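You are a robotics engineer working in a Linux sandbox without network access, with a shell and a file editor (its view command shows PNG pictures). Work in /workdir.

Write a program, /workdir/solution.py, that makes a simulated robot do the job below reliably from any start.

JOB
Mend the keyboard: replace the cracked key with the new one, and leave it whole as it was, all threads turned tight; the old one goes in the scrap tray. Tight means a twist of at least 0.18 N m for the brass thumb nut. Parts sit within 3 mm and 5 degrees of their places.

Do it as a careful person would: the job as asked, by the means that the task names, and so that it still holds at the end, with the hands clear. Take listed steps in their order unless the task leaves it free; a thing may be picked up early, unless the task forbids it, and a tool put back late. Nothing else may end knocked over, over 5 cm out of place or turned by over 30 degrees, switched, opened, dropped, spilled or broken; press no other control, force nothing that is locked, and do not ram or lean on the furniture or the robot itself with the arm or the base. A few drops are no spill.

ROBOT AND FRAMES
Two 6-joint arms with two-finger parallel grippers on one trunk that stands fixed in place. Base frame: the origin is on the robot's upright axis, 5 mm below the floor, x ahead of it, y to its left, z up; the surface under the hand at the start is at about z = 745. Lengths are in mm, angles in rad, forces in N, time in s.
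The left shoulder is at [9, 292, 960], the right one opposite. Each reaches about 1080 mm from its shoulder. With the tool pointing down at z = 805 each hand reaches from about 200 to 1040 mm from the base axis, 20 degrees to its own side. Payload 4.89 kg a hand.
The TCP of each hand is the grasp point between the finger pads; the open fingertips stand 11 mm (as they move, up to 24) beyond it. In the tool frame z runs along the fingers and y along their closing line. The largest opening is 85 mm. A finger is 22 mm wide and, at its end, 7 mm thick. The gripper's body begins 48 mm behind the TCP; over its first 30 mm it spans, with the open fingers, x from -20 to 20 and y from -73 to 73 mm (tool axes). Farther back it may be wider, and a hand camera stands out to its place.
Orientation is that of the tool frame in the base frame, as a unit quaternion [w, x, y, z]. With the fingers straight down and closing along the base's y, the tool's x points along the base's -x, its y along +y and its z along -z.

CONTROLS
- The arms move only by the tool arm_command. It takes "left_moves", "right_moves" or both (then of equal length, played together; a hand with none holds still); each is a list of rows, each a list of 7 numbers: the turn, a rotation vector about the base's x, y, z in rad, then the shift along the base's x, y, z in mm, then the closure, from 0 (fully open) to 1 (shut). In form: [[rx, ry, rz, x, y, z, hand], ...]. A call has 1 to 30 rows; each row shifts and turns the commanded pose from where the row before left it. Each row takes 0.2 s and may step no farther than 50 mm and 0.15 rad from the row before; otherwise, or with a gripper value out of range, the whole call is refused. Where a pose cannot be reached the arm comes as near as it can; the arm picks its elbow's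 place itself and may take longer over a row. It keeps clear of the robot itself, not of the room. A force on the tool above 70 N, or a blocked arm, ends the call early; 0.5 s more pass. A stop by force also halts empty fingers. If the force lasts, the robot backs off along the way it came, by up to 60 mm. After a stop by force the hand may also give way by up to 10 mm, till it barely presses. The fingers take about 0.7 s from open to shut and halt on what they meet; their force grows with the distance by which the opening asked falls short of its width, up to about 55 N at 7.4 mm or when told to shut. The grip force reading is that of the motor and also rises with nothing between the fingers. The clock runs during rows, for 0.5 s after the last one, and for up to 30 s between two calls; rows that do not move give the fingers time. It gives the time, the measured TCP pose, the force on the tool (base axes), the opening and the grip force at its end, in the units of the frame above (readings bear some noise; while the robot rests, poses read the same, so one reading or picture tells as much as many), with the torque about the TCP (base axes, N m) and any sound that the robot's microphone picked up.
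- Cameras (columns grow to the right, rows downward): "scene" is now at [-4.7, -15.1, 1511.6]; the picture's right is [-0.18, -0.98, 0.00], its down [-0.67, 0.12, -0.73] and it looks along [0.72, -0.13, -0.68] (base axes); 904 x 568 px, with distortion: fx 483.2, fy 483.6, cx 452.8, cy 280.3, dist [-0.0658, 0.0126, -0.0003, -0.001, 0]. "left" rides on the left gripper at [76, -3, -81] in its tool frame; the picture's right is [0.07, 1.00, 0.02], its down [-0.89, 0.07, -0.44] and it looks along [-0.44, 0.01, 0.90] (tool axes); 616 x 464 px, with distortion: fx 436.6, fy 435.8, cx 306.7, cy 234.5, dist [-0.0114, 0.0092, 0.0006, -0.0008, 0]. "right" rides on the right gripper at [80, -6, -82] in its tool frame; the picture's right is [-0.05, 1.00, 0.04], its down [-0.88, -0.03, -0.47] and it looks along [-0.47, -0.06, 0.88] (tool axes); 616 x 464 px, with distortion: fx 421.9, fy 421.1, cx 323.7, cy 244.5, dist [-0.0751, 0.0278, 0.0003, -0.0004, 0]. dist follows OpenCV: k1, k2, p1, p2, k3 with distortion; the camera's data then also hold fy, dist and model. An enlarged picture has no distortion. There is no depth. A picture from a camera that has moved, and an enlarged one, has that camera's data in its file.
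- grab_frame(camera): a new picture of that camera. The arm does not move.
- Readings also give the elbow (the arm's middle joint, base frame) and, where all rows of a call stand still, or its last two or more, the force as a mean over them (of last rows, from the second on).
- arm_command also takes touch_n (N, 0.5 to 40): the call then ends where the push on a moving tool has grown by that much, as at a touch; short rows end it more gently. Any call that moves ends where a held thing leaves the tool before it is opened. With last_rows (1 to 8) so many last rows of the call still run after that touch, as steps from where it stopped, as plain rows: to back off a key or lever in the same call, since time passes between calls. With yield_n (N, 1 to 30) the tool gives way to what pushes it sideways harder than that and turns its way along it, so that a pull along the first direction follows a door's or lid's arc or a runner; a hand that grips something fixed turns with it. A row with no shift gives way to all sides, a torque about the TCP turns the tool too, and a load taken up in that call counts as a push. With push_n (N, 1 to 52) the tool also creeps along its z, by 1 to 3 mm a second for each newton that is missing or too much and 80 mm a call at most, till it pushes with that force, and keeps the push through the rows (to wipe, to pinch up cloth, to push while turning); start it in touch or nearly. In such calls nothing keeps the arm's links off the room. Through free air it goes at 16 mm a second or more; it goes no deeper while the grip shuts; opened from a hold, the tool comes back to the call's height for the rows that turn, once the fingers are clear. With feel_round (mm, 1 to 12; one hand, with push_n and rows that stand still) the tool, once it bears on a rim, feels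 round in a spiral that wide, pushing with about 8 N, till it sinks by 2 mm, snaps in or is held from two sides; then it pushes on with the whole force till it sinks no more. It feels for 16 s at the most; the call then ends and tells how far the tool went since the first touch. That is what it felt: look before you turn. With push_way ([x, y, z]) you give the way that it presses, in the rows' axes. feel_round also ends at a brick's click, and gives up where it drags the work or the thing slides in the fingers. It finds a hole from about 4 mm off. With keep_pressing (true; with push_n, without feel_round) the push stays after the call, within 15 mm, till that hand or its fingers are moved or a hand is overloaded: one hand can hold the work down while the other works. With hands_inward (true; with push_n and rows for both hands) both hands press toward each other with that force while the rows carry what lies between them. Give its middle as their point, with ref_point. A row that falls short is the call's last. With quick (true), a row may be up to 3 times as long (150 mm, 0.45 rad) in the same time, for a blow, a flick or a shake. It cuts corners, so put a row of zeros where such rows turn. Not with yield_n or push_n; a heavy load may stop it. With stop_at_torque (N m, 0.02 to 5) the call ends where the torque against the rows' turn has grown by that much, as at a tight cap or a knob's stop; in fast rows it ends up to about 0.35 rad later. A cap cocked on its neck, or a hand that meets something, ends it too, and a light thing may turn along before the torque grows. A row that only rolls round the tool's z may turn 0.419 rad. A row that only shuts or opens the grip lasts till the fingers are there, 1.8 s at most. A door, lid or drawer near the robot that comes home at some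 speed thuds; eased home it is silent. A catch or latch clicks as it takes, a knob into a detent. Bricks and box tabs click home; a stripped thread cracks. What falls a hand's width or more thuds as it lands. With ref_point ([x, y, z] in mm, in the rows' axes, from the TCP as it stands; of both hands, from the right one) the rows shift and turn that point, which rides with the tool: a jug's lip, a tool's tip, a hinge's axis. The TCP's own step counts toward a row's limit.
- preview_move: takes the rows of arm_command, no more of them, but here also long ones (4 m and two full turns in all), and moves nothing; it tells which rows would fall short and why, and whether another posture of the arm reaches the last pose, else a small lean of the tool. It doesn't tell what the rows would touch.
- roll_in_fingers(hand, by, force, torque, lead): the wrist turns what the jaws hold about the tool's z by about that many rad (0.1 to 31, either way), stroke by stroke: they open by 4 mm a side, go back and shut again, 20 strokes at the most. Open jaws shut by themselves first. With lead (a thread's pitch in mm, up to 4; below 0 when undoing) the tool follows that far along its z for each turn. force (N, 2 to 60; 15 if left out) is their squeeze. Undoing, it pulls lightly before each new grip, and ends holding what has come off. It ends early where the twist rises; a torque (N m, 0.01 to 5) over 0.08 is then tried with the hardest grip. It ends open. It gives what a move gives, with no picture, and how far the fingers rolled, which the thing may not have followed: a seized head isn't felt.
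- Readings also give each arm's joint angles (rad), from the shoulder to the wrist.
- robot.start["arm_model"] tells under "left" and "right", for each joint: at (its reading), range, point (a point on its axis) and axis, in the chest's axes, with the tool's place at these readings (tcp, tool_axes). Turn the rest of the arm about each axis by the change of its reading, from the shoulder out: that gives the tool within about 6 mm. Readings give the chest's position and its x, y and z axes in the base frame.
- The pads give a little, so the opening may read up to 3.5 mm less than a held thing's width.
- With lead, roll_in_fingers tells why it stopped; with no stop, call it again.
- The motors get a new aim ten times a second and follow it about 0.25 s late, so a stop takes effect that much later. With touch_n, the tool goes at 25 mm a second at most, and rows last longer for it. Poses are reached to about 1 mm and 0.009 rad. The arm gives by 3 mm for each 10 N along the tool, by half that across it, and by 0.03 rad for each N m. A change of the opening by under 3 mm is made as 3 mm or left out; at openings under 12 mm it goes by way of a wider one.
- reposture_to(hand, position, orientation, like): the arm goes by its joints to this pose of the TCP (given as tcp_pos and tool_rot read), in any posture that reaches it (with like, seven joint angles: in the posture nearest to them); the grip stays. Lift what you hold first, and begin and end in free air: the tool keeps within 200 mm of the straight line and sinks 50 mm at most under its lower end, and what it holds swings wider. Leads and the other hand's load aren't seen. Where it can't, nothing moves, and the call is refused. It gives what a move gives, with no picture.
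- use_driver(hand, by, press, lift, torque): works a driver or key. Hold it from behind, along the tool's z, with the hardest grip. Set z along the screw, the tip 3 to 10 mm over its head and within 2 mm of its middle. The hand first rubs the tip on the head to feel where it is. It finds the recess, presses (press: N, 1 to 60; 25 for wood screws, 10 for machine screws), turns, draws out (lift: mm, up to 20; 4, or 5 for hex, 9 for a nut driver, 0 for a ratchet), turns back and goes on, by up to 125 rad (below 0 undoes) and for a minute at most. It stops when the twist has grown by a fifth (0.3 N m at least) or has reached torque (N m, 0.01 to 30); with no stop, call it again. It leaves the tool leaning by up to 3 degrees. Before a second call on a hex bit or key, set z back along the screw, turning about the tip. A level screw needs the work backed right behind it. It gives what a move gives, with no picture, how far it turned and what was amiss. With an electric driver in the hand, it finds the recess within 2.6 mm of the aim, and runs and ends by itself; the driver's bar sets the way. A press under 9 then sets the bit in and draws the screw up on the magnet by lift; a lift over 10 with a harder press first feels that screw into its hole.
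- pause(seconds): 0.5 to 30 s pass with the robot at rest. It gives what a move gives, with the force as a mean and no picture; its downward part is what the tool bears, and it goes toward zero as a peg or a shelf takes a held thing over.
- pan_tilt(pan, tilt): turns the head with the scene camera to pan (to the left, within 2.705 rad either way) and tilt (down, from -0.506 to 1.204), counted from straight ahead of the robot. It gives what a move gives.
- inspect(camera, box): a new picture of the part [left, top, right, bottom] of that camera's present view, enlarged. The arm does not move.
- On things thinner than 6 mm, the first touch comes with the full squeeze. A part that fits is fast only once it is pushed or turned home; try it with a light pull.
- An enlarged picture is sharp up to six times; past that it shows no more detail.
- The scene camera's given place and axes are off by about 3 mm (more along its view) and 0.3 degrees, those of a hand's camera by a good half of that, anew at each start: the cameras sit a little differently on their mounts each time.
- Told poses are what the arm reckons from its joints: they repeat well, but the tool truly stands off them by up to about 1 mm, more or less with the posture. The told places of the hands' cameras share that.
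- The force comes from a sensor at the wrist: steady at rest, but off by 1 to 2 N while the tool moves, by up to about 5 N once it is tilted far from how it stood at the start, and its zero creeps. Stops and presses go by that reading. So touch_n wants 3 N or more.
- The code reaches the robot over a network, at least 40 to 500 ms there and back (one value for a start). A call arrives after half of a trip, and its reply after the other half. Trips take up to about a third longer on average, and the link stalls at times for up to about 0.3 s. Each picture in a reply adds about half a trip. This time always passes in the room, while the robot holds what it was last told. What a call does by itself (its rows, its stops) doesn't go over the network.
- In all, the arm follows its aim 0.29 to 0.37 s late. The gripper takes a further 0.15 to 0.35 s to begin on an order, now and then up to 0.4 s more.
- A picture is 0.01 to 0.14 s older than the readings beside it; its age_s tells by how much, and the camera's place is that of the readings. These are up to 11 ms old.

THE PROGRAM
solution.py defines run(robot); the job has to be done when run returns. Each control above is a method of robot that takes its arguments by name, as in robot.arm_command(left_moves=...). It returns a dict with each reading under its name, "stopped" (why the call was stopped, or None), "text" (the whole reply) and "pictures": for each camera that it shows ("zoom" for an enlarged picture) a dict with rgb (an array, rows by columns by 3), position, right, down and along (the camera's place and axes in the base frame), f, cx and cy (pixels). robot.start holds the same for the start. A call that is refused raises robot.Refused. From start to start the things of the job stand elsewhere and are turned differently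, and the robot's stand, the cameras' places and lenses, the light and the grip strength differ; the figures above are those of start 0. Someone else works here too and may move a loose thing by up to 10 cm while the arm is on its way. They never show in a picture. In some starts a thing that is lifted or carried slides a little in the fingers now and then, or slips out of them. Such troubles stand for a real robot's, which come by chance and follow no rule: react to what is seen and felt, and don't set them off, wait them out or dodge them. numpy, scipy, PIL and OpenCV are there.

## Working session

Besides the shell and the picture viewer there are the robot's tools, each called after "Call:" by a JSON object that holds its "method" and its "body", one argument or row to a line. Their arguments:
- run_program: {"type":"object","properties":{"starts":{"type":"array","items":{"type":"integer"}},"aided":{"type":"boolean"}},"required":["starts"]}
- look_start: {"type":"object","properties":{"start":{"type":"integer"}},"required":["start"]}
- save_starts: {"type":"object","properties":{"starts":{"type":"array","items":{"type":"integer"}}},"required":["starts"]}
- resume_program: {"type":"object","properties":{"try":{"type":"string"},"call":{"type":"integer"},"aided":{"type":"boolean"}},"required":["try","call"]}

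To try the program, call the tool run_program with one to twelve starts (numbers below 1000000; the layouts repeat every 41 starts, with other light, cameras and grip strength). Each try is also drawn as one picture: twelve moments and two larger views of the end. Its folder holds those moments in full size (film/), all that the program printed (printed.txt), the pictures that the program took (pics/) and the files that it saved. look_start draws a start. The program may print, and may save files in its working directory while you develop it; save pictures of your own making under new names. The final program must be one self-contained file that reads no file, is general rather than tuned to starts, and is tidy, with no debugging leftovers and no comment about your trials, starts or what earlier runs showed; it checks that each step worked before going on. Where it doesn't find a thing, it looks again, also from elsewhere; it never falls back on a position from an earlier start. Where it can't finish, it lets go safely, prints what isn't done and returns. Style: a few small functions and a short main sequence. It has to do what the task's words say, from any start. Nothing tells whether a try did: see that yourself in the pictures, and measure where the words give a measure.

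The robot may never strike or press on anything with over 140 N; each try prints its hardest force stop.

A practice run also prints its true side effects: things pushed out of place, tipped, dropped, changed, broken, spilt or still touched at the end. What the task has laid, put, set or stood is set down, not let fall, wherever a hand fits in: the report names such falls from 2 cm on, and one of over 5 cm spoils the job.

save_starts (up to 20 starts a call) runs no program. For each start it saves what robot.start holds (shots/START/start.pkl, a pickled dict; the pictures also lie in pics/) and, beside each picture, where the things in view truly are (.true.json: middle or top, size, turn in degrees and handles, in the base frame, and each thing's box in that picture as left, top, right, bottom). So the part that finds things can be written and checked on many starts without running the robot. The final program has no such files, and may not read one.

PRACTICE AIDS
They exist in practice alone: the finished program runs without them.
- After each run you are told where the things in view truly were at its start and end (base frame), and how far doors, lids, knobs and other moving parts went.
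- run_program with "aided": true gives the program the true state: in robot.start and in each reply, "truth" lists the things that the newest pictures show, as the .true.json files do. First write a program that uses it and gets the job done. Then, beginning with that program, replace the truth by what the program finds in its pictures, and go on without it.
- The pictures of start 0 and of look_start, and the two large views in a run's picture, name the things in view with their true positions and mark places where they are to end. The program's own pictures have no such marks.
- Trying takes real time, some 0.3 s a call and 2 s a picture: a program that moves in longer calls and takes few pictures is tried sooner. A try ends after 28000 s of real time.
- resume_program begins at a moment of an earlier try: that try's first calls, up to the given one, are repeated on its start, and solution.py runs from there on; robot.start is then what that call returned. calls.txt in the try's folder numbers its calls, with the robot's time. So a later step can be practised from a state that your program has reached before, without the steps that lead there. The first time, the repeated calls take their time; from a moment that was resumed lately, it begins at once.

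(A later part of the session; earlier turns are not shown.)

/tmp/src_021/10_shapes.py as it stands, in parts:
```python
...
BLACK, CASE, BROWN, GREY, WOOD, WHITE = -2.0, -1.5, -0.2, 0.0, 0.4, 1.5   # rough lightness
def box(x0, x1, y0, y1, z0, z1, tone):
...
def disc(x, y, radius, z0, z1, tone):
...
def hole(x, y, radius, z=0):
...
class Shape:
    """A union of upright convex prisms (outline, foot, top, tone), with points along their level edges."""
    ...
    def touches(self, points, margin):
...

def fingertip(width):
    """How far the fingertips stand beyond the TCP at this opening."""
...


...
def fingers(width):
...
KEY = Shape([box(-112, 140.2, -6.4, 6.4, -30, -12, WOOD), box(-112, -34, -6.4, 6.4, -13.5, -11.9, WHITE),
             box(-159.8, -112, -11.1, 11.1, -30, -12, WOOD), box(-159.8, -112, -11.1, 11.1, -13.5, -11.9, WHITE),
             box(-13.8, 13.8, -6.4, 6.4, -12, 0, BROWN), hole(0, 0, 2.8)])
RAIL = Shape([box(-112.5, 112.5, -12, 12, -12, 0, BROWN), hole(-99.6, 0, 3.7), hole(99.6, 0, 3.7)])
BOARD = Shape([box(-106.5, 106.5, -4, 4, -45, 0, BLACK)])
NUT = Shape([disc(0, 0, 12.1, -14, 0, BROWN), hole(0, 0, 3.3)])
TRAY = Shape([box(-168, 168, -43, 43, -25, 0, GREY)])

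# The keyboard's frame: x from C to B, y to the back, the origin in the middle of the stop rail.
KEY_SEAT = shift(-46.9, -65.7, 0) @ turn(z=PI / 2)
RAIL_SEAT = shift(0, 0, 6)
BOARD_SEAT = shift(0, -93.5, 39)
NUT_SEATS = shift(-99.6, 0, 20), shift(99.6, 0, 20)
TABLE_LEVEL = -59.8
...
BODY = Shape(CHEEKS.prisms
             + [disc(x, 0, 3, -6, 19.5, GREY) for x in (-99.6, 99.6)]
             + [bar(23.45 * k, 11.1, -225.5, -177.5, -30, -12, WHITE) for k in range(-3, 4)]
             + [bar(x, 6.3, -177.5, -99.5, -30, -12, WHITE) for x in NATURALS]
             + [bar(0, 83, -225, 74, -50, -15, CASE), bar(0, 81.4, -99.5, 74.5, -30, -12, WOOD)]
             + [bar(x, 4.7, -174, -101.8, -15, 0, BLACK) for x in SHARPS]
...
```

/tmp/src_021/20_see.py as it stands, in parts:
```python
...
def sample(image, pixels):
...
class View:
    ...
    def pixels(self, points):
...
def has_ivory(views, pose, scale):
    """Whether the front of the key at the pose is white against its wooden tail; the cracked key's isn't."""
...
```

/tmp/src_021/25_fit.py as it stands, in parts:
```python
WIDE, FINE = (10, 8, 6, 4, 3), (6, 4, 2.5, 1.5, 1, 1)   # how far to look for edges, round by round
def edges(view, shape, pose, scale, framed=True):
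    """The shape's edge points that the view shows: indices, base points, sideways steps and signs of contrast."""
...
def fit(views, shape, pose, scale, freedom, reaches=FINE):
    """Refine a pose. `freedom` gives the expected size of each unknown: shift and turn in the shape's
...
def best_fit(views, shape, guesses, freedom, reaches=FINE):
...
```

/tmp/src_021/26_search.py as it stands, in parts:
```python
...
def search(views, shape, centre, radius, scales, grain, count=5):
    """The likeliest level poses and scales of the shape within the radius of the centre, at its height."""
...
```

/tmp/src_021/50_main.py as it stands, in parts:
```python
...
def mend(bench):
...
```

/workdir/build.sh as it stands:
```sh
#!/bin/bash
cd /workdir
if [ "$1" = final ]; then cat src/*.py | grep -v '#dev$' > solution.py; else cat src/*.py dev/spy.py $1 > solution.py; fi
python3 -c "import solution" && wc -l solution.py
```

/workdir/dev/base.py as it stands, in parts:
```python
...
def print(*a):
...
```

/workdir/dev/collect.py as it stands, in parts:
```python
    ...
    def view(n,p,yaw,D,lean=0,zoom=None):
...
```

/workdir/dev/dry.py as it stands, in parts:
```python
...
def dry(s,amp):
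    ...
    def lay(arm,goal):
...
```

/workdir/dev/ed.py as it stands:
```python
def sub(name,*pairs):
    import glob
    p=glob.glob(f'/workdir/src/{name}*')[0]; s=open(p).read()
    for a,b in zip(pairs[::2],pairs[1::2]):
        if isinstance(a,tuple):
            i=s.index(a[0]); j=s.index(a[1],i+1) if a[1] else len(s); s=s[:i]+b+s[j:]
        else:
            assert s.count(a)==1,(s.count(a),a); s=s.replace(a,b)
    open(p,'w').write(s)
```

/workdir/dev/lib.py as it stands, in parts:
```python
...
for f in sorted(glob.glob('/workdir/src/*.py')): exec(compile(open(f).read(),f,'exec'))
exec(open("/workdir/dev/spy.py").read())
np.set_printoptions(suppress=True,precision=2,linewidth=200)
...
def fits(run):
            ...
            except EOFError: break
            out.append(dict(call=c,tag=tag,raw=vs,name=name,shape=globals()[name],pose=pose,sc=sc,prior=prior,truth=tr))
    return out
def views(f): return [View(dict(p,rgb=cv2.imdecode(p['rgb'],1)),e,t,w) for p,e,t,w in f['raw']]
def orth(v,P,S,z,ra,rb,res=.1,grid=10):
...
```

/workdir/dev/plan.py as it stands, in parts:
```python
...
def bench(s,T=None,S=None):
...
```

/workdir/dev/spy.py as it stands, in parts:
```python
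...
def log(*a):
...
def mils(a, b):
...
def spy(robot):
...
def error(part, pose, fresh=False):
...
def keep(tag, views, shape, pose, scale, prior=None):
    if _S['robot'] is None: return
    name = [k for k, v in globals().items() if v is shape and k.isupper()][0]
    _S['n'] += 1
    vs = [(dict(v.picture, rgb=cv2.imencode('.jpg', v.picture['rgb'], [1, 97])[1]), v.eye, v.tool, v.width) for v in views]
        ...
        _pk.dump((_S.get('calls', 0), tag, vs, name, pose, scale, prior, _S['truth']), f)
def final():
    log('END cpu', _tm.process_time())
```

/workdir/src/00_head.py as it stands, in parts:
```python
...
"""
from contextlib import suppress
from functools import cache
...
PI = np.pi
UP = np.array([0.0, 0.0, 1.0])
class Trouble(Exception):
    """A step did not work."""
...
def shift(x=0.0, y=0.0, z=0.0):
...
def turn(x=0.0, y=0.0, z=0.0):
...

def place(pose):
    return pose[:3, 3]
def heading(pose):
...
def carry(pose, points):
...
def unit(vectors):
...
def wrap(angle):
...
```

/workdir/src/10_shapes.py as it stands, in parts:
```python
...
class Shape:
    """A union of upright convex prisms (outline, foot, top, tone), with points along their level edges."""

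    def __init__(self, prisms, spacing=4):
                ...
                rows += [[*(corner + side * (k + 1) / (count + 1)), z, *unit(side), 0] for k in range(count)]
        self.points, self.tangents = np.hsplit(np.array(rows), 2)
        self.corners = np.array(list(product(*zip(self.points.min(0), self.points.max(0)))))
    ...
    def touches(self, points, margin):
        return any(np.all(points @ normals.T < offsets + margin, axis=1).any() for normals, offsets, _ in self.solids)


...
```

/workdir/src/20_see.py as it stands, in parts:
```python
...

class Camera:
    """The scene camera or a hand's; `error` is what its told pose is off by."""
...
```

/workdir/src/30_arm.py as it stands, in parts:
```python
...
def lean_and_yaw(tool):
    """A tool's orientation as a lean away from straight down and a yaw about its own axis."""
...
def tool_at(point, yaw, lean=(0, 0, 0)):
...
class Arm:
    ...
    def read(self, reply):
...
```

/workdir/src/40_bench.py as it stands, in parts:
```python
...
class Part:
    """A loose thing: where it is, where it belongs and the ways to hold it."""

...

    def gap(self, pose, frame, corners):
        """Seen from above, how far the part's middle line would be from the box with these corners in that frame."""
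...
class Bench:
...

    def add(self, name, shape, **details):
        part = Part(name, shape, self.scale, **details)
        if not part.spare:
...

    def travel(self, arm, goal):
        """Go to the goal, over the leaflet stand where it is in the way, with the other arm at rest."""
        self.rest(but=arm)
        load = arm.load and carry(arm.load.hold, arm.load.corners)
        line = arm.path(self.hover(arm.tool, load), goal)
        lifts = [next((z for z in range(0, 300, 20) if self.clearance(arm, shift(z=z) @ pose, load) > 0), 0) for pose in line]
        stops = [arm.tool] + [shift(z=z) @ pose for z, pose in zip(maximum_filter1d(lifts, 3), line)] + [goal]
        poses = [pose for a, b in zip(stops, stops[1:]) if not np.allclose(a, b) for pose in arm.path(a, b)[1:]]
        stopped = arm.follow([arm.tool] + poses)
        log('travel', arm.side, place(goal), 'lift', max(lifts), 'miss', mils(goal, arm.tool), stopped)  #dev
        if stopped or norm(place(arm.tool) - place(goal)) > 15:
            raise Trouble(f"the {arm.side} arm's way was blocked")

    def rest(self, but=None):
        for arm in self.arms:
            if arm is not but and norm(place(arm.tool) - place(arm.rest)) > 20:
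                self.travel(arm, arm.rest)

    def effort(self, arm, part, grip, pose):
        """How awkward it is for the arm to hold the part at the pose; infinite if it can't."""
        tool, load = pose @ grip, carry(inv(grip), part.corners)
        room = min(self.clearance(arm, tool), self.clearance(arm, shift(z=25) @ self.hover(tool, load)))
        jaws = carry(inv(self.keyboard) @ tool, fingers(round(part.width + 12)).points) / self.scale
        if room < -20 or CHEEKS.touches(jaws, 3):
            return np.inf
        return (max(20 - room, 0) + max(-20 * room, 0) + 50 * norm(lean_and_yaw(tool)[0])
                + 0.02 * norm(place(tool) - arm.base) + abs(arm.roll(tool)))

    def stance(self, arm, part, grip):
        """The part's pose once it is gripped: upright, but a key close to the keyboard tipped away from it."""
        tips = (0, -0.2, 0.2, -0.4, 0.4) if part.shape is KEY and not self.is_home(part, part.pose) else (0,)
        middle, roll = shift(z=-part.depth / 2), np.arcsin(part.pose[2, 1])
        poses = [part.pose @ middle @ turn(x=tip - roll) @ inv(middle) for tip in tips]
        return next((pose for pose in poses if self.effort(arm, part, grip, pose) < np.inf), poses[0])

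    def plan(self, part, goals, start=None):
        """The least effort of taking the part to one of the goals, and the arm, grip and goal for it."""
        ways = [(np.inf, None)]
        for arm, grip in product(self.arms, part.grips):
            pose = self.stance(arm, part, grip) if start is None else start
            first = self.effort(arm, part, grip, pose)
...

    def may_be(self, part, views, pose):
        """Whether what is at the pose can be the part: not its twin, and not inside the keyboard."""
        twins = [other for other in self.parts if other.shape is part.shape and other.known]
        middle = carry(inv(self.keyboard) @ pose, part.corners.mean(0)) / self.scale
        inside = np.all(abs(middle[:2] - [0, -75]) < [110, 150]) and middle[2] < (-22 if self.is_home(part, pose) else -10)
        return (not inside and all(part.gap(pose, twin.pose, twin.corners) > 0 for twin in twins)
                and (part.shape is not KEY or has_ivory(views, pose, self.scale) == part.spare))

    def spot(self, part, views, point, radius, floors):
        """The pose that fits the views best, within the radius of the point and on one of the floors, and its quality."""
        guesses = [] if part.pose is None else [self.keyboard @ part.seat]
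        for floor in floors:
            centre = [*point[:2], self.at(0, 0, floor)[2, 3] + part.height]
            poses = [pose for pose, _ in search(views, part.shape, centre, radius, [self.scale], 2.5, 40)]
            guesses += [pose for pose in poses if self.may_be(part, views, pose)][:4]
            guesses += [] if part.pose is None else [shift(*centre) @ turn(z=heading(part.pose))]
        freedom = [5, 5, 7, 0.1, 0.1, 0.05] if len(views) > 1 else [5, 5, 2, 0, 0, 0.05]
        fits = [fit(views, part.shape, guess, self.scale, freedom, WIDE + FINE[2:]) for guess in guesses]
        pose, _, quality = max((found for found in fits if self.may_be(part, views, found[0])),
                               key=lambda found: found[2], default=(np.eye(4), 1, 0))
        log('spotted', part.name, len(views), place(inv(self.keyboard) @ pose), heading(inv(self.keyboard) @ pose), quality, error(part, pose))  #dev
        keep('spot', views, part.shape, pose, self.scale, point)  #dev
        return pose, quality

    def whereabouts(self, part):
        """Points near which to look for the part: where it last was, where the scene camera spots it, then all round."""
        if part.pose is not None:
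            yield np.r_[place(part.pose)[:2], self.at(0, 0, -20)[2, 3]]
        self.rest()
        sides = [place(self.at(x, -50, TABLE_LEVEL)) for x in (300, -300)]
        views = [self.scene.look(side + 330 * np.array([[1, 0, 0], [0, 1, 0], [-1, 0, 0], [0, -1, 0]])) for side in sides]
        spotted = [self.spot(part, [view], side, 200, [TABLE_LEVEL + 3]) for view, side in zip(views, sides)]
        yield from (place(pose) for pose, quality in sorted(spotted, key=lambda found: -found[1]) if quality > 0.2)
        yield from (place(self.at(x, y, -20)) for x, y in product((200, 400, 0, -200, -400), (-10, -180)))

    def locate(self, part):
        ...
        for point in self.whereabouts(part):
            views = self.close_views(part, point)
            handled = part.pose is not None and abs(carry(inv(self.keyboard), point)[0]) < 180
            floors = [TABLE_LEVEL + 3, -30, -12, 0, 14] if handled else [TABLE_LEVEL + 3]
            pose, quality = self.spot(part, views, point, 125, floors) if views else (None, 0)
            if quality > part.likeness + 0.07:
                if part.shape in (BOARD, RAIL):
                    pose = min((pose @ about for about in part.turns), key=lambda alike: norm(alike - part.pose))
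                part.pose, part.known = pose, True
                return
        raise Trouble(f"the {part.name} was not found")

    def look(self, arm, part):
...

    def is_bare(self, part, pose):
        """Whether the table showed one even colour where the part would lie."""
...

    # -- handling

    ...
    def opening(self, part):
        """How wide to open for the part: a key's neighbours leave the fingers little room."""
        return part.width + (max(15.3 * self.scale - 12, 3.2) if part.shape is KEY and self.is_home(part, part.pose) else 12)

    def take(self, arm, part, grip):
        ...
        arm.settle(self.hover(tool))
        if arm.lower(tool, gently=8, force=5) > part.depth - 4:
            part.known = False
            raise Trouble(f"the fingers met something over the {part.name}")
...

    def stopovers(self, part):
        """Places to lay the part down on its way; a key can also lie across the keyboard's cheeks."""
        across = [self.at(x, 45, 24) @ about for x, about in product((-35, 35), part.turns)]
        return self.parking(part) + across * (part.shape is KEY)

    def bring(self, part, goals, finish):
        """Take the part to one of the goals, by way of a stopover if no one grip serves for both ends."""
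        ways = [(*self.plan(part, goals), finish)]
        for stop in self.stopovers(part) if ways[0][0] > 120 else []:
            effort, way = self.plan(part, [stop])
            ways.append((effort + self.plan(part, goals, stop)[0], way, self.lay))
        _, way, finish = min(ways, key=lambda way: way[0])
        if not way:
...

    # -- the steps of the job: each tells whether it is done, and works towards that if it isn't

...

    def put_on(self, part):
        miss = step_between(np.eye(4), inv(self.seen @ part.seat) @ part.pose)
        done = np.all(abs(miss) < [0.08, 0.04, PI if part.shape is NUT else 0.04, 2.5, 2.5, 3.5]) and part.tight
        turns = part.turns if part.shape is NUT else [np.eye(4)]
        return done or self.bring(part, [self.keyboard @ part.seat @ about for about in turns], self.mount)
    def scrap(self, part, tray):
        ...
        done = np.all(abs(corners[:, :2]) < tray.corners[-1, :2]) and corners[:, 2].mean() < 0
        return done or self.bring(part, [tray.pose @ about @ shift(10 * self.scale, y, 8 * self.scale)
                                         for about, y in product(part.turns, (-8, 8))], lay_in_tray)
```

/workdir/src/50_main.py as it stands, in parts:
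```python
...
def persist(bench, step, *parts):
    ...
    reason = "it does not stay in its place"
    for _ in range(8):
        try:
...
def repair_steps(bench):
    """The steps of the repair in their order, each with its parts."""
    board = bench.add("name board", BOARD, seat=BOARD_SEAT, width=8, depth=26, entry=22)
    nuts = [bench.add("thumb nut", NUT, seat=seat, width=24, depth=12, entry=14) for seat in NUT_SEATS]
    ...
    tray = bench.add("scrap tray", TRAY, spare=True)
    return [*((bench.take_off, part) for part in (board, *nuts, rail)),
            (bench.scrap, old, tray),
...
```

View /tmp/a.png

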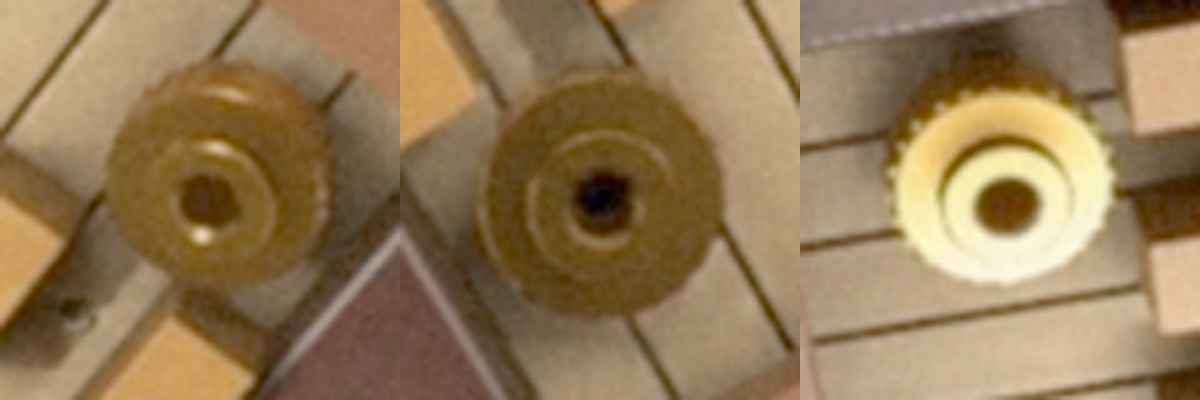

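```bash
cd /workdir && cp -r src /tmp/src_022 && cat > /tmp/p.py <<'EOF'
exec(open('/workdir/dev/ed.py').read())
sub('10', ('''    """A union of upright''', '''        self.points, self.tangents ='''), '''    """A union of upright convex prisms (outline, foot, top, tone), turned by `roll`, with points along its edges."""

    def __init__(self, prisms, spacing=4, roll=np.eye(4)):
        self.prisms, self.roll, self.solids, rows = prisms, roll, [], []
        for outline, z0, z1, tone in prisms:
            foot, top = (carry(roll, np.insert(outline, 2, z, axis=1)) for z in (z0, z1))
            sides, axis = np.roll(foot, -1, axis=0) - foot, roll[:3, 2]
            normals = np.vstack([unit(np.cross(sides, axis)), axis, -axis])
            self.solids.append((normals, (np.vstack([foot, top]) @ normals.T).max(0), tone))
            for corner, side in zip([*foot, *top, *foot], [*sides, *sides, *top - foot]):
                count = 0 if norm(side[:2]) < 0.6 else 1 if norm(side) < 4 else int(np.ceil(8 * norm(side) ** 0.5 / spacing))
                rows += [[*corner + side * (k + 1) / (count + 1), *unit(side)] for k in range(count)]
''',
'''        return any(np.all(points @ normals.T < offsets + margin, axis=1).any() for normals, offsets, _ in self.solids)
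''', '''        near = points[np.all((points > self.corners[0] - margin) & (points < self.corners[-1] + margin), axis=1)]
        return len(near) and any(np.all(near @ normals.T < offsets + margin, axis=1).any() for normals, offsets, _ in self.solids)
''')
EOF
python3 /tmp/p.py; python3 - <<'EOF'
exec(open('/workdir/dev/lib.py').read())
N=Shape([disc(0,0,12.1,-11,0,BROWN),disc(0,0,7,-14,-11,BROWN),hole(0,0,3.3),hole(0,0,3.3,-13.52)])
cases=[]
for r in ('022_start2','022_start5','022_start6','022_start8','022_start10','022_start11','022_start13'):
    for f in fits(r):
        if f['name']=='NUT' and f['tag']=='conf':
            vs=views(f); out=[]
            for h in (8,9,10,11,12,13,14):
                S=Shape([disc(0,0,12.1,-h,0,BROWN),hole(0,0,3.3)])
                out.append(fit(vs,S,f['pose'],f['sc'],[1,1,1,0,0,0],(2,1,1))[2])
            cases.append(out)
print(np.mean(cases,0))
ims=[]
for r in ('021_start3','021_start11'):
    f=[x for x in fits(r) if x['tag']=='lie'][-1]; vs=views(f); print([t for t in f['truth'] if 'board' in t['name']], f['sc'])
    B=Shape(BOARD.prisms,roll=shift(z=-4)@turn(x=PI/2)@shift(z=22.5))
    t=[t for t in f['truth'] if 'name board' in t['name']]
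    c=np.array(t[0]['centre'])+[0,0,4]
    g=search(vs,B,c,60,[f['sc']],2.5,3)
    p,_,q=best_fit(vs,B,g,[5,5,7,.1,.1,.05],WIDE+FINE[2:]); print(place(p),q)
    ims.append(orth(vs[1],p,f['sc'],0,(-60,60),(-26,26),res=.1,grid=5))
cv2.imwrite('/tmp/a.png',np.vstack(ims))
EOF
grep -h -B1 ' grip ' runs/022*/log.txt runs/019*/log.txt | grep lower | awk '{print $4}' | sort -n | uniq -c | tail -8
```

```text
[0.67 0.7  0.73 0.73 0.7  0.69 0.69]
[{'name': 'name board', 'centre': [734.0, -504.0, 746.0], 'size': [231.0, 9.0, 49.0], 'yaw': 96.0, 'tilt': 90, 'foot_top_z': [741.0, 750.0]}] 1.0852020569932994
[ 734.12 -500.35  749.26] 0.5638455312949617
[{'name': 'name board', 'centre': [575.0, 161.0, 796.0], 'size': [214.0, 8.0, 45.0], 'yaw': -94.0, 'tilt': 81, 'foot_top_z': [788.0, 803.0]}] 1.0022003380455187
[575.93 160.18 801.79] 0.39563824814187204
      3 1.300
      1 1.400
      1 1.500
      2 1.600
      1 1.800
      1 3.100
      1 3.500
      1 3.800
```

View /tmp/a.png

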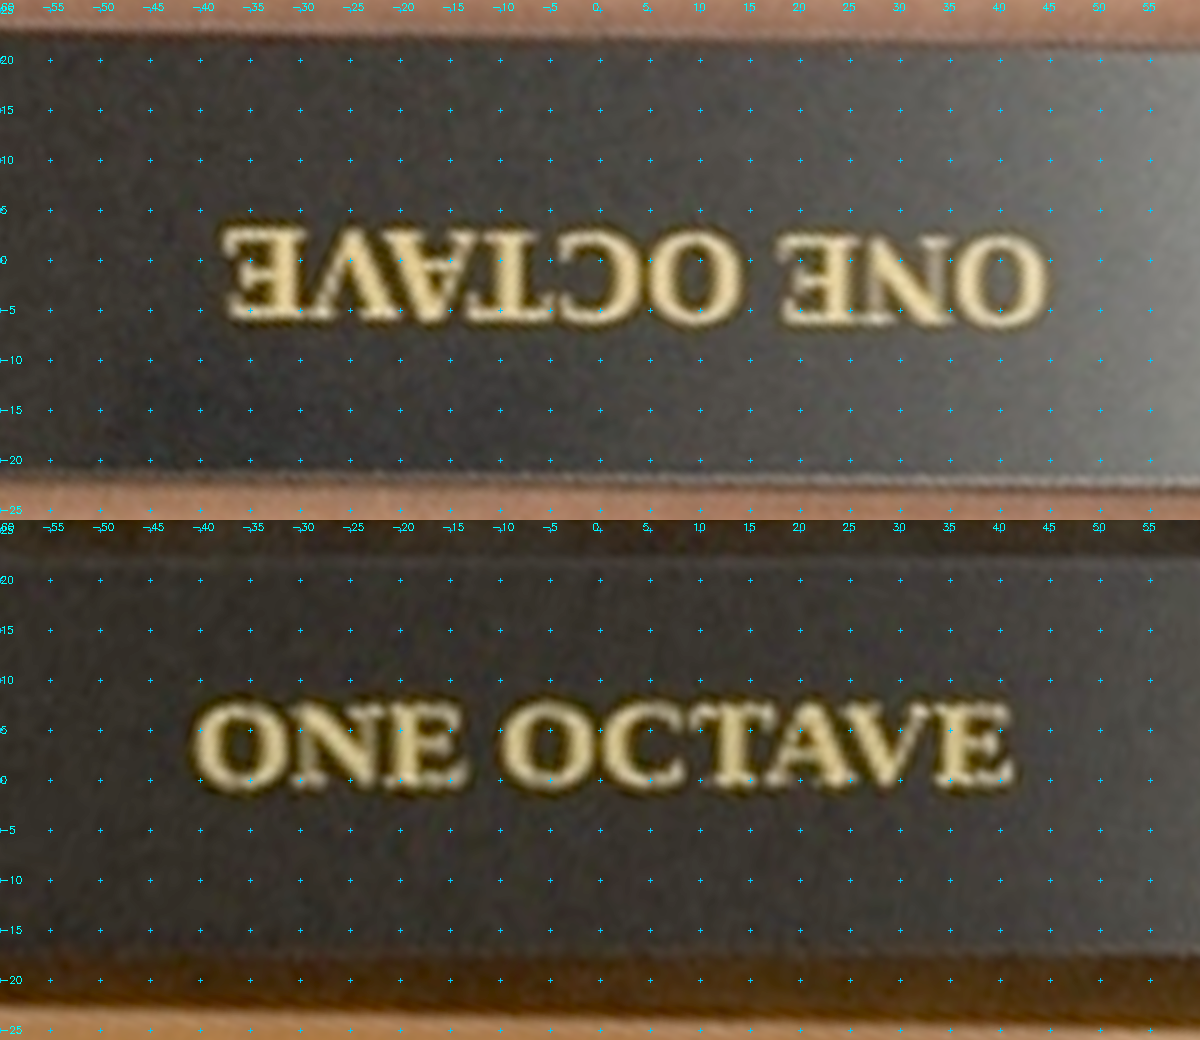

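```bash
cd /workdir && cat > /tmp/p.py <<'EOF'
exec(open('/workdir/dev/ed.py').read())
sub('00', 'from contextlib', 'from collections import namedtuple\nfrom contextlib',
'''def place(pose):''', '''def scaled(pose, scale):
    return shift(*(scale - 1) * place(pose)) @ pose


def place(pose):''')
sub('10',
'''def fingertip(width):''', '''def rolled(shape, before, after, **angle):
    """The shape turned over about a point that lies so far below its top, before and after."""
    return Shape(shape.prisms, roll=shift(z=-after) @ turn(**angle) @ shift(z=before))


def fingertip(width):''',
'''NUT = Shape([disc(0, 0, 12.1, -14, 0, BROWN), hole(0, 0, 3.3)])
''', '''NUT = Shape([disc(0, 0, 12.1, -11, 0, BROWN), disc(0, 0, 7, -14, -11, BROWN), hole(0, 0, 3.3), hole(0, 0, 3.3, -13.52)])
''',
'''# The keyboard's frame''', '''CAMERA = Shape([box(55, 100, -25, 25, -105, -70, BLACK)], spacing=25)

# The ways a part can lie, upright first: its width between the fingers, how deep they go,
# their holds (x and pitch) and the turn after which it looks the same.
Face = namedtuple("Face", "shape width depth holds period")
MIDDLE = [(0, pitch) for pitch in np.linspace(-0.45, 0.45, 7)]
PAST_PINS = [(np.copysign(min(14.5, 22 - 40 * abs(pitch)), pitch + 0.01), pitch) for _, pitch in MIDDLE]
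KEY_SIDES = [Face(rolled(KEY, 21, 6.4, x=angle), 18, 12, [(-40, 0)], 2 * PI) for angle in (-PI / 2, PI / 2)]
OLD_KEY_FACES = [Face(KEY, 12.8, 11, PAST_PINS, 2 * PI), *KEY_SIDES]
NEW_KEY_FACES = [Face(KEY, 12.8, 13, MIDDLE, 2 * PI), *KEY_SIDES]
BOARD_FACES = [Face(BOARD, 8, 26, MIDDLE, PI),
               *(Face(rolled(BOARD, 22.5, 4, x=angle), 45, 7, [(-40, 0), (40, 0)], PI) for angle in (-PI / 2, PI / 2))]
NUT_FACES = [Face(NUT, 24, 12, [(0, 0)], 0.01),
             Face(rolled(NUT, 5.5, 12, y=PI / 2), 24, 20, [(0, 0), (0, PI / 4)], 2 * PI),
             Face(rolled(NUT, 5.5, 5.5, y=PI), 24, 10, [(0, 0), (-5, PI / 4)], 0.01)]
RAIL_FACES = [Face(RAIL, 24, 11, MIDDLE, PI)]
TRAY_FACES = [Face(TRAY, 0, 0, [], PI)]

# The keyboard's frame''')
s=open('/workdir/src/10_shapes.py').read().replace('GREY)])\n\nCAMERA','GREY)])\nCAMERA'); open('/workdir/src/10_shapes.py','w').write(s)
sub('20', '''class Camera:''', '''def reads_along(views, pose, scale):
    """Whether "ONE OCTAVE" on the flat name board runs along the pose's x: then its widest gap comes early."""
    strip = carry(pose, scale * np.dstack(np.meshgrid(np.arange(-50, 51), np.arange(-10, 11), 0)))
    ink = np.median([np.ptp(sample(view.image, view.pixels(strip))[..., 0], axis=0) for view in views], axis=0)
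    letters = np.flatnonzero(ink >= np.mean(np.percentile(ink, [5, 75])))
    return letters[np.diff(letters).argmax()] < letters.mean()


class Camera:''')
sub('40', ('''    """A loose thing''', '''    def gap('''), '''    """A loose thing: where it is, where it belongs, which face it lies on and the ways to hold it."""

    def __init__(self, name, faces, scale, seat=np.eye(4), entry=0, spare=False):
        self.name, self.faces, self.scale, self.spare = name, faces, scale, spare
        self.kind, self.seat, self.entry = faces[0].shape, scaled(seat, scale), scale * entry
        self.turns = [turn(z=yaw) for yaw in np.arange(0, 2 * PI, PI / 2 if self.kind is NUT else PI)]
        self.likeness = 0.4 if self.kind is NUT else 0.3
        self.pose, self.known, self.hold = None, False, None
        self.screwed, self.tight = self.kind is NUT, self.kind is not NUT
        self.lie_on(0)

    def lie_on(self, face):
        self.face, (self.shape, width, depth, holds, self.period) = face, self.faces[face]
        self.width, self.depth, self.corners = (self.scale * size for size in (width, depth, self.shape.corners))
        self.height = -self.corners[0, 2]
        self.grips = [turn(z=spin) @ tool_at([x, 0, 11 * abs(pitch) - self.depth], yaw, [0, pitch, 0]) @ shift(z=-fingertip(self.width))
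                      for spin in np.arange(0, PI, max(self.period, PI / 4)) for (x, pitch), yaw in product(holds, (0, PI))]

    def next_face(self):
        """The face that comes next on the way to upright, and its frame in that of the present one."""
        face = self.face - 1 if self.kind is NUT else 0
        return face, scaled(self.shape.roll @ inv(self.faces[face].shape.roll), self.scale)

    def as_before(self, pose):
        """Of the poses that look like this one, that which is turned most as the part last was."""
        change = 0 if self.pose is None else wrap(heading(self.pose) - heading(pose))
        return pose @ turn(z=self.period * round(change / self.period))

''',
'''    def add(self, name, shape, **details):
        part = Part(name, shape,''', '''    def add(self, name, faces, **details):
        part = Part(name, faces,''',
('''    def travel(self''', '''    def plan('''), '''    def travel(self, arm, goal):
        """Go to the goal, over the leaflet stand where it is in the way, with the other arm at rest."""
        if goal is not arm.rest:
            self.rest(but=arm)
        load = arm.load and carry(arm.load.hold, arm.load.corners)
        line = arm.path(self.hover(arm.tool, load), goal)
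        lifts = [next((z for z in range(0, 300, 20) if self.clearance(arm, shift(z=z) @ pose, load) > 0), 0) for pose in line]
        stops = [arm.tool] + [shift(z=z) @ pose for z, pose in zip(maximum_filter1d(lifts, 3), line)] + [goal]
        legs = [arm.path(a, b, 20 if arm.load else 40)[1:] for a, b in zip(stops, stops[1:]) if not np.allclose(a, b)]
        stopped = arm.follow(sum(legs, [arm.tool]))
        log('travel', arm.side, place(goal), 'lift', max(lifts), 'miss', mils(goal, arm.tool), stopped)  #dev
        if stopped or norm(place(arm.tool) - place(goal)) > 15:
            raise Trouble(f"the {arm.side} arm's way was blocked")

    def rest(self, but=None):
        for arm in self.arms:
            if arm is not but and norm(place(arm.tool) - place(arm.rest)) > 20:
                self.travel(arm, arm.rest)

    def others(self, part):
        return [other for other in self.parts if other is not part and other.known]

    def is_free(self, part, points, margin):
        """Whether the points keep the margin from the keyboard and the other parts."""
        things = [(BODY, self.keyboard)] + [(other.shape, other.pose) for other in self.others(part) if other.kind is not TRAY]
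        return not any(shape.touches(carry(inv(pose), points) / self.scale, margin) for shape, pose in things)

    def effort(self, arm, part, grip, pose):
        """How awkward it is for the arm to hold the part at the pose; infinite if it can't."""
        tool, load = pose @ grip, carry(inv(grip), part.corners)
        room = min(self.clearance(arm, tool), self.clearance(arm, shift(z=25) @ self.hover(tool, load)))
        if room < -20:
            return np.inf
        hand = carry(tool, np.vstack([fingers(round(part.width + 8)).points, CAMERA.points])) + 2 * UP
        short = next((z for z in (0, part.depth - 4) if self.is_home(part, pose) or self.is_free(part, hand + z * UP, 2)), np.inf)
        return (max(20 - room, 0) + max(-20 * room, 0) + 50 * norm(lean_and_yaw(tool)[0]) + 8 * short
                + 0.02 * norm(place(tool) - arm.base) + abs(arm.roll(tool)))

    def stance(self, arm, part, grip):
        """The part's pose once it is gripped: level, but a key close to the keyboard tipped away from it."""
        tips = (0, -0.2, 0.2, -0.4, 0.4) if part.shape is KEY and not self.is_home(part, part.pose) else (0,)
        middle, roll = shift(z=-part.depth / 2), 0 if part.face else np.arcsin(part.pose[2, 1])
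        return min((part.pose @ middle @ turn(x=tip - roll) @ inv(middle) for tip in tips),
                   key=lambda pose: self.effort(arm, part, grip, pose))

''',
'''    def plan(self, part, goals, start=None):''', '''    def plan(self, part, goals, arms, start=None):''',
'''product(self.arms, part.grips)''', '''product(arms, part.grips)''',
('''    def may_be(''', '''    def whereabouts('''), '''    def may_be(self, part, views, pose):
        """Whether what is at the pose can be the part: not its twin, not inside something else, and with its marks."""
        middle, home = carry(pose, [part.corners.mean(0)]), self.is_home(part, pose)
        x, y, z = carry(inv(self.keyboard), middle[0]) / self.scale
        if abs(x) < 110 and -225 < y < 75 and z < (-22 if home else -10) or not (home or self.is_free(part, middle, 0)):
            return False
        if any(twin.kind is part.kind and part.gap(pose, twin.pose, twin.corners) < 0 for twin in self.others(part)):
            return False
        if part.kind is BOARD and part.face:
            return reads_along(views, pose, self.scale) == (part.face == 1)
        return part.shape is not KEY or has_ivory(views, pose, self.scale) == part.spare

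    def sightings(self, part, views, point, radius, floors, face):
        """Likely places for the part on this face, near the point and on one of the floors: quality, face and pose."""
        part.lie_on(face)
        guesses = [] if part.pose is None or face else [self.keyboard @ part.seat]
        for floor in floors:
            centre = [*point[:2], self.at(0, 0, floor)[2, 3] + part.height]
            poses = [part.as_before(pose) for pose, _ in search(views, part.shape, centre, radius, [self.scale], 2.5, 40)]
            guesses += [pose for pose in poses if self.may_be(part, views, pose)][:4]
            guesses += [] if part.pose is None else [shift(*centre) @ turn(z=heading(part.pose))]
        freedom = [5, 5, 7, 0.1, 0.1, 0.05] if len(views) > 1 else [5, 5, 2, 0, 0, 0.05]
        fits = [fit(views, part.shape, guess, self.scale, freedom, WIDE + FINE[2:]) for guess in guesses]
        return [(quality, face, pose) for pose, _, quality in fits if self.may_be(part, views, pose)]

    def spot(self, part, views, point, radius, floors):
        """The best of the sightings on any face."""
        found = [one for face in range(len(part.faces)) if views for one in self.sightings(part, views, point, radius, floors, face)]
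        spotted(self, part, views, found, point)  #dev
        return max(found, key=lambda one: one[0], default=(0, 0, None))

''',
'''        spotted = [self.spot(part, [view], side, 200, [TABLE_LEVEL + 3]) for view, side in zip(views, sides)]
        yield from (place(pose) for pose, quality in sorted(spotted, key=lambda found: -found[1]) if quality > 0.2)
''', '''        found = [self.spot(part, [view], side, 200, [TABLE_LEVEL + 3]) for view, side in zip(views, sides)]
        yield from (place(pose) for quality, _, pose in sorted(found, key=lambda one: -one[0]) if quality > 0.2)
''',
('''            views = self.close_views(part, point)
''', '''                return
        raise Trouble(f"the {part.name} was not found")'''), '''            handled = part.pose is not None and abs(carry(inv(self.keyboard), point)[0]) < 180
            floors = [TABLE_LEVEL + 3, -30, -12, 0, 14] if handled else [TABLE_LEVEL + 3]
            quality, face, pose = self.spot(part, self.close_views(part, point), point, 125, floors)
            if quality > part.likeness + 0.07:
                part.pose, part.known = pose, True
                part.lie_on(face)
''',
('''    def is_bare(''', '''    # -- handling'''), '''    def is_bare(self, part, spot):
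        """Whether the table showed one even colour round the spot where the part would lie."""
        foot = np.dstack(np.meshgrid(np.linspace(-1, 1, 30) * (part.corners.max() + 10), np.arange(-20, 21, 5), 0))
        colours = sample(self.overview.image, self.overview.pixels(carry(spot, foot)))
        return np.percentile(norm(colours - np.median(colours, axis=(0, 1)), axis=2), 95) < 0.45

    def parking(self, part, tilt=np.eye(4)):
        """Poses for the part on free places of the table beside the keyboard; the nearest are kept for the nuts."""
        columns = (-180, -210) if part.kind is NUT else np.arange(-240, -400, -50) - abs(part.shape.corners).max()
        spots = [self.at(x, y, TABLE_LEVEL) for y, x in product(range(-175, 25, 28), columns)]
        spots = [spot for spot in spots if all(part.gap(spot, other.pose, other.corners) > 36 for other in self.others(part))]
        spots = [spot for spot in spots if self.is_bare(part, spot)] or spots
        return [spot @ about @ shift(z=-carry(tilt, part.corners)[:, 2].min()) @ tilt for spot, about in product(spots, part.turns)]

''',
'''self.is_home(part, part.pose) else 12)''', '''self.is_home(part, part.pose) else 8)''',
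'''> part.depth - 4:
            part.known''', '''> part.depth - 3:
            part.known''',
('''    def stopovers(''', '''        _, way, finish = min('''), '''    def stopovers(self, part):
        """Places to lay the part down on its way; a key or the board can also stand across the keyboard's cheeks."""
        across = [self.at(x, 45, -6) @ shift(z=part.height) for x in {KEY: [-35, 35], BOARD: [0]}.get(part.shape, [])]
        return self.parking(part) + [spot @ about for spot, about in product(across, part.turns)]

    def bring(self, part, goals, finish, arms=None):
        """Take the part to one of the goals, by way of a stopover if no one grip serves for both ends."""
        ways = [(*self.plan(part, goals, arms or self.arms), finish)]
        for stop in self.stopovers(part) if ways[0][0] > 140 else []:
            effort, way = self.plan(part, [stop], self.arms)
            ways.append((effort + self.plan(part, goals, arms or self.arms, stop)[0], way, self.lay))
''',
'''    # -- the steps of the job''', '''    def swing_over(self, nut):
        """Turn a fallen nut a quarter towards upright by swinging the hand."""
        def lay_turned(arm, goal):
            nut.hold = nut.hold @ frame
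            nut.lie_on(face)
            self.lay(arm, goal @ frame)

        face, frame = nut.next_face()
        self.bring(nut, self.parking(nut, inv(frame))[:12], lay_turned)

    def hand_over(self, part):
        """Right a fallen key or board: one hand holds it up, and the other takes it by its top."""
        def pass_on(_, goal):
            self.carry_over(giver, goal)
            part.pose, part.hold = part.pose @ frame, part.hold @ frame
            part.lie_on(face)
            grip = min(part.grips, key=lambda grip: self.effort(taker, part, grip, part.pose))
            taker.open(part.width + 20)
            taker.move(part.pose @ grip @ shift(z=-100))
            taker.move(part.pose @ grip, stride=5, touch_n=5)
            taker.open(0)
            if abs(taker.width - part.width) > 4:
                taker.open(part.width + 20)
                raise Trouble(f"the {taker.side} hand missed the {part.name}")
            giver.load, taker.load, part.hold = None, part, inv(grip)
            giver.open(giver.width + 12)
            giver.move(giver.tool @ shift(z=-100), stride=12)

        face, frame = part.next_face()
        giver, taker = self.arms_by_distance(place(part.pose))
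        meeting = shift(480, 0, self.at(0, 0, 260)[2, 3]) @ turn(z=0.6) @ turn(x=np.sign(giver.base[1]) * PI / 4)
        goals = [meeting @ about @ inv(frame) for about in part.turns]
        self.bring(part, [goal for goal in goals if goal[2, 2] > 0], pass_on, [giver])

    # -- the steps of the job''',
'''    def put_on(self, part):
''', '''    def put_on(self, part):
        if part.face:
            return self.swing_over(part) if part.kind is NUT else self.hand_over(part)
''',
'''shift(10 * self.scale, y, 8 * self.scale)''', '''shift(10 * self.scale, y, part.height - 22 * self.scale)''')
sub('50', 'range(8)', 'range(12)', ('    board = bench.add', '    return [*(('), '''    board = bench.add("name board", BOARD_FACES, seat=BOARD_SEAT, entry=22)
    nuts = [bench.add("thumb nut", NUT_FACES, seat=seat, entry=14) for seat in NUT_SEATS]
    rail = bench.add("stop rail", RAIL_FACES, seat=RAIL_SEAT, entry=26)
    old = bench.add("cracked key", OLD_KEY_FACES, seat=KEY_SEAT)
    new = bench.add("new key", NEW_KEY_FACES, seat=KEY_SEAT, entry=26, spare=True)
    tray = bench.add("scrap tray", TRAY_FACES, spare=True)
''')
s=open('/workdir/dev/spy.py').read()
s=s.replace('''    name = [k for k, v in globals().items() if v is shape and k.isupper()][0]
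''','''    name = ([k for k, v in globals().items() if v is shape and k.isupper()] + [f'{k}[{i}].shape' for k, v in globals().items() if k.endswith('_FACES') for i, f in enumerate(v) if f.shape is shape])[0]
''').replace('def final():','''def spotted(b, part, views, found, point):
    if not found: return log('spotted nothing', part.name)
    q, face, pose = max(found, key=lambda f: f[0]); part.lie_on(face)
    log('spotted', part.name, len(views), 'face', face, place(inv(b.keyboard) @ pose), heading(inv(b.keyboard) @ pose), ' '.join('%.2f' % max([0] + [f[0] for f in found if f[1] == k]) for k in range(len(part.faces))), error(part, pose))
    keep('spot', views, part.shape, pose, b.scale, dict(point=point, kb=b.keyboard, index=b.parts.index(part), parts=[(p.name, p.face, p.pose, p.known) for p in b.parts]))
def final():''')
open('/workdir/dev/spy.py','w').write(s)
s=open('/workdir/dev/lib.py').read().replace('shape=globals()[name]','shape=eval(name)'); open('/workdir/dev/lib.py','w').write(s)
EOF
python3 /tmp/p.py && ./build.sh && cat dev/plan.py dev/dry.py
```

```text
1119 solution.py
exec(open('/workdir/dev/lib.py').read())
class R:
    def __init__(s,n): s.start=start(n)
    def grab_frame(s,camera): return s.start
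def bench(s,T=None,S=None):
    b=Bench(R(s)); b.keyboard,b.scale=tkb(s)
    if T is not None: b.keyboard,b.scale=T,S
    b.is_bare=lambda *a:True
    return b
exec(open('/workdir/dev/plan.py').read())
TR=pickle.load(open('/workdir/dev/trays.pkl','rb'))
seed=int(sys.argv[1]); rng=np.random.default_rng(seed)
def dry(s,amp):
    T,S=tkb(s); D=shift(*amp*rng.uniform(-1,1,3)*[25,60,8])@T@turn(z=amp*rng.uniform(-.1,.1)); k=1+amp*(rng.uniform(.94,1.09)/S-1)
    b=bench(s,D,S*k); b.seen=b.keyboard; out=[]
    o=s if not amp else int(rng.integers(20)); To,So=tkb(o)
    def rel(P): Q=inv(To)@P; Q[:3,3]*=b.scale/So; return D@Q
    def locate(p):
        if not p.known: p.pose,p.known=rel(TR[o][p.shape is KEY]),True
    def take(arm,part,grip):
        arm.load=part; part.hold=inv(grip); st=b.stance(arm,part,grip)
        out.append('%s%s%d%s'%(part.name[0:3],arm.side[0].upper(),b.clearance(arm,st@grip),'~'*int(abs(st[2,1])>.1)))
    def lay(arm,goal):
        p=arm.load; p.pose=goal; p.tight=True; arm.load=None; out[-1]+='/%d'%b.clearance(arm,goal@inv(p.hold))
    b.locate,b.take,b.lay,b.mount=locate,take,lay,lay
    b.find_keyboard=b.calibrate=b.let_go=b.carry_over=b.confirm=b.look=lambda *a:True
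    try: mend(b); r=''
    except Trouble as t: r=str(t)
    if r or any('-' in x for x in out) or (not amp and heading(T)>0): print(s,o,place(D).round(),'%.2f'%heading(D),' '.join(out),r,flush=True)
for s in range(20):
    if seed==0 or heading(tkb(s)[0])>0 or s%3==seed%3: dry(s,seed>0)
```

```bash
cd /workdir && python3 - <<'EOF'
s=open('dev/dry.py').read().replace("    try: mend(b); r=''","    try:\n        for st in repair_steps(b): persist(b,*st)\n        r=''")
open('dev/dry.py','w').write(s)
EOF
nproc; export OMP_NUM_THREADS=1; time (for k in 0 1 2 3; do python3 dev/dry.py $k > /tmp/dry$k.txt 2>&1 & done; wait); cat /tmp/dry[0-3].txt | cut -c1-200
```

```text
2
0 0 [ 754. -271.  807.] 1.42 namR47/38 thuR62/28 thuR67/44 stoR64/35 craR56/59 craL12/49 newR52/50 stoR35/64 thuR28/62 thuR44/67 namR38/47 
1 1 [ 771. -222.  804.] 1.78 namR49/17 thuR42/18 thuR50/5 stoR30/0 craR39/20 newL87~/40 newR34/43 stoR0/30 thuR18/42 thuR5/50 namR17/49 
3 3 [ 705. -130.  806.] 1.69 namR49/37 thuR56/27 thuR69/42 stoR67/32 craR49/12 newR48/51 stoR32/67 thuR27/56 thuR42/69 namR37/49 
4 4 [ 771. -155.  799.] 1.78 namR39/34 thuR43/16 thuR57/10 stoR42/11 craR41/47 craL41/75 newL50/34 newR44/47 stoR11/42 thuR16/43 thuR10/57 namR34/39 
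9 9 [ 720. -154.  805.] 1.40 namR41/52 thuR70/46 thuR65/28 stoR73/33 craR62/64 craL53/34 newR43/57 stoR33/73 thuR46/70 thuR28/65 namR52/41 
15 15 [718.   5. 798.] 1.72 namR31/51 thuR68/20 thuR59/30 stoR50/47 craL30/49 newL49/24 stoR47/50 thuR20/68 thuR30/59 namR51/31 
16 16 [ 789. -140.  801.] 1.42 namR23/56 thuR69/35 thuR55/43 stoR65/57 craR61/62 craL20/49 newL21~/35 newR63/55 stoR57/65 thuR35/69 thuR43/55 namR56/23 
17 17 [ 772. -294.  796.] 1.70 namR61/22 thuR43/21 thuR50/19 stoR34/4 craR43/28 newR30/45 stoR4/34 thuR21/43 thuR19/50 namR22/61 
18 18 [ 782. -178.  797.] 1.32 namR43/58 thuR68/20 thuR61/55 stoR76/39 craR54/64 craL21/34 newR18~/48 stoR39/76 thuR20/68 thuR55/61 namR58/43 
19 19 [ 795. -120.  800.] 1.61 namR27/33 thuR55/24 thuR47/22 stoR43/28 craR44/46 craL41/57 newR16/26 stoR28/43 thuR24/55 thuR22/47 namR33/27 
1 8 [ 787. -233.  805.] 1.68 namR38/22 thuR46/16 thuR60/9 stoR37/1 craR36/-2 newR24~/49 stoR1/37 thuR16/46 thuR9/60 namR22/38 
4 2 [ 766. -191.  795.] 1.83 namR52/19 thuR43/18 thuR51/5 stoR34/-1 craR40/22 newR32/26 newR26/44 stoR-1/34 thuR18/43 thuR5/51 namR19/52 
1 14 [ 755. -275.  801.] 1.81 namR44/5 thuR47/20 thuR49/2 stoR35/-6 craR47/37 newR38/31 newR31/44 stoR-6/35 thuR20/47 thuR2/49 namR5/44 
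4 11 [ 791. -122.  796.] 1.86 namR28/16 thuR37/1 thuR49/-2 stoR32/-10 craR29/39 craL57/100 newR0~/20 stoR-10/32 thuR1/37 thuR-2/49 namR16/28 
17 7 [ 771. -337.  799.] 1.66 namR51/20 thuR51/23 thuR54/5 stoR42/-2 craR49/35 newR35/51 stoR-2/42 thuR23/51 thuR5/54 namR20/51 
real	1m59.680s
user	3m46.800s
sys	0m0.184s
```

```bash
cd /workdir && cat > /tmp/e.py <<'EOF'

def topple(b, part, angle):
    def finish(arm, goal):
        b.carry_over(arm, goal)
        pose = goal @ turn(x=angle)
        pose = shift(z=b.at(0, 0, TABLE_LEVEL)[2, 3] + 10 - carry(pose, part.corners)[:, 2].min()) @ pose
        arm.move(b.hover(pose @ inv(part.hold)))
        arm.lower(pose @ inv(part.hold), 5)
        arm.load = None; part.pose, part.known = goal, False
        arm.open(part.width + 30)
        arm.move(arm.tool @ shift(z=-60)); arm.move(b.hover(arm.tool))
    def step(part):
        return not part.known or b.bring(part, b.parking(part), finish)
    b.locate(part)
    for _ in range(3):
        if step(part): break
def right(b, part):
    persist(b, lambda p: not p.face or b.put_on(p), part)
def run(robot):
    spy(robot)
    b = Bench(robot); b.find_keyboard(); persist(b, b.calibrate); repair_steps(b)
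    board, n1, n2, rail, old, new, tray = b.parts
    rng = np.random.default_rng(int(b.keyboard[0, 3]))
    def e_key():
        topple(b, new, rng.choice([-.9, .9])); right(b, new)
    def e_board():
        topple(b, board, rng.choice([-.4, .4])); persist(b, b.put_on, board)
    def e_nut():
        persist(b, b.take_off, n1)
        n1.lie_on(2)
        with suppress(Trouble): b.swing_over(n1)
        n1.known = False; b.locate(n1)
        if n1.face == 1:
            n1.pose = n1.pose @ turn(z=PI)
            with suppress(Trouble): b.swing_over(n1)
        n1.known = False
        right(b, n1)
        n1.known = False; b.locate(n1)
    for e in e_board, e_key, e_nut:
        log('#### ', e.__name__)
        try: e()
        except Trouble as t: log('#### FAILED', t); b.withdraw()
    b.withdraw(); final()
EOF
./build.sh /tmp/e.py
```

```text
1162 solution.py
```

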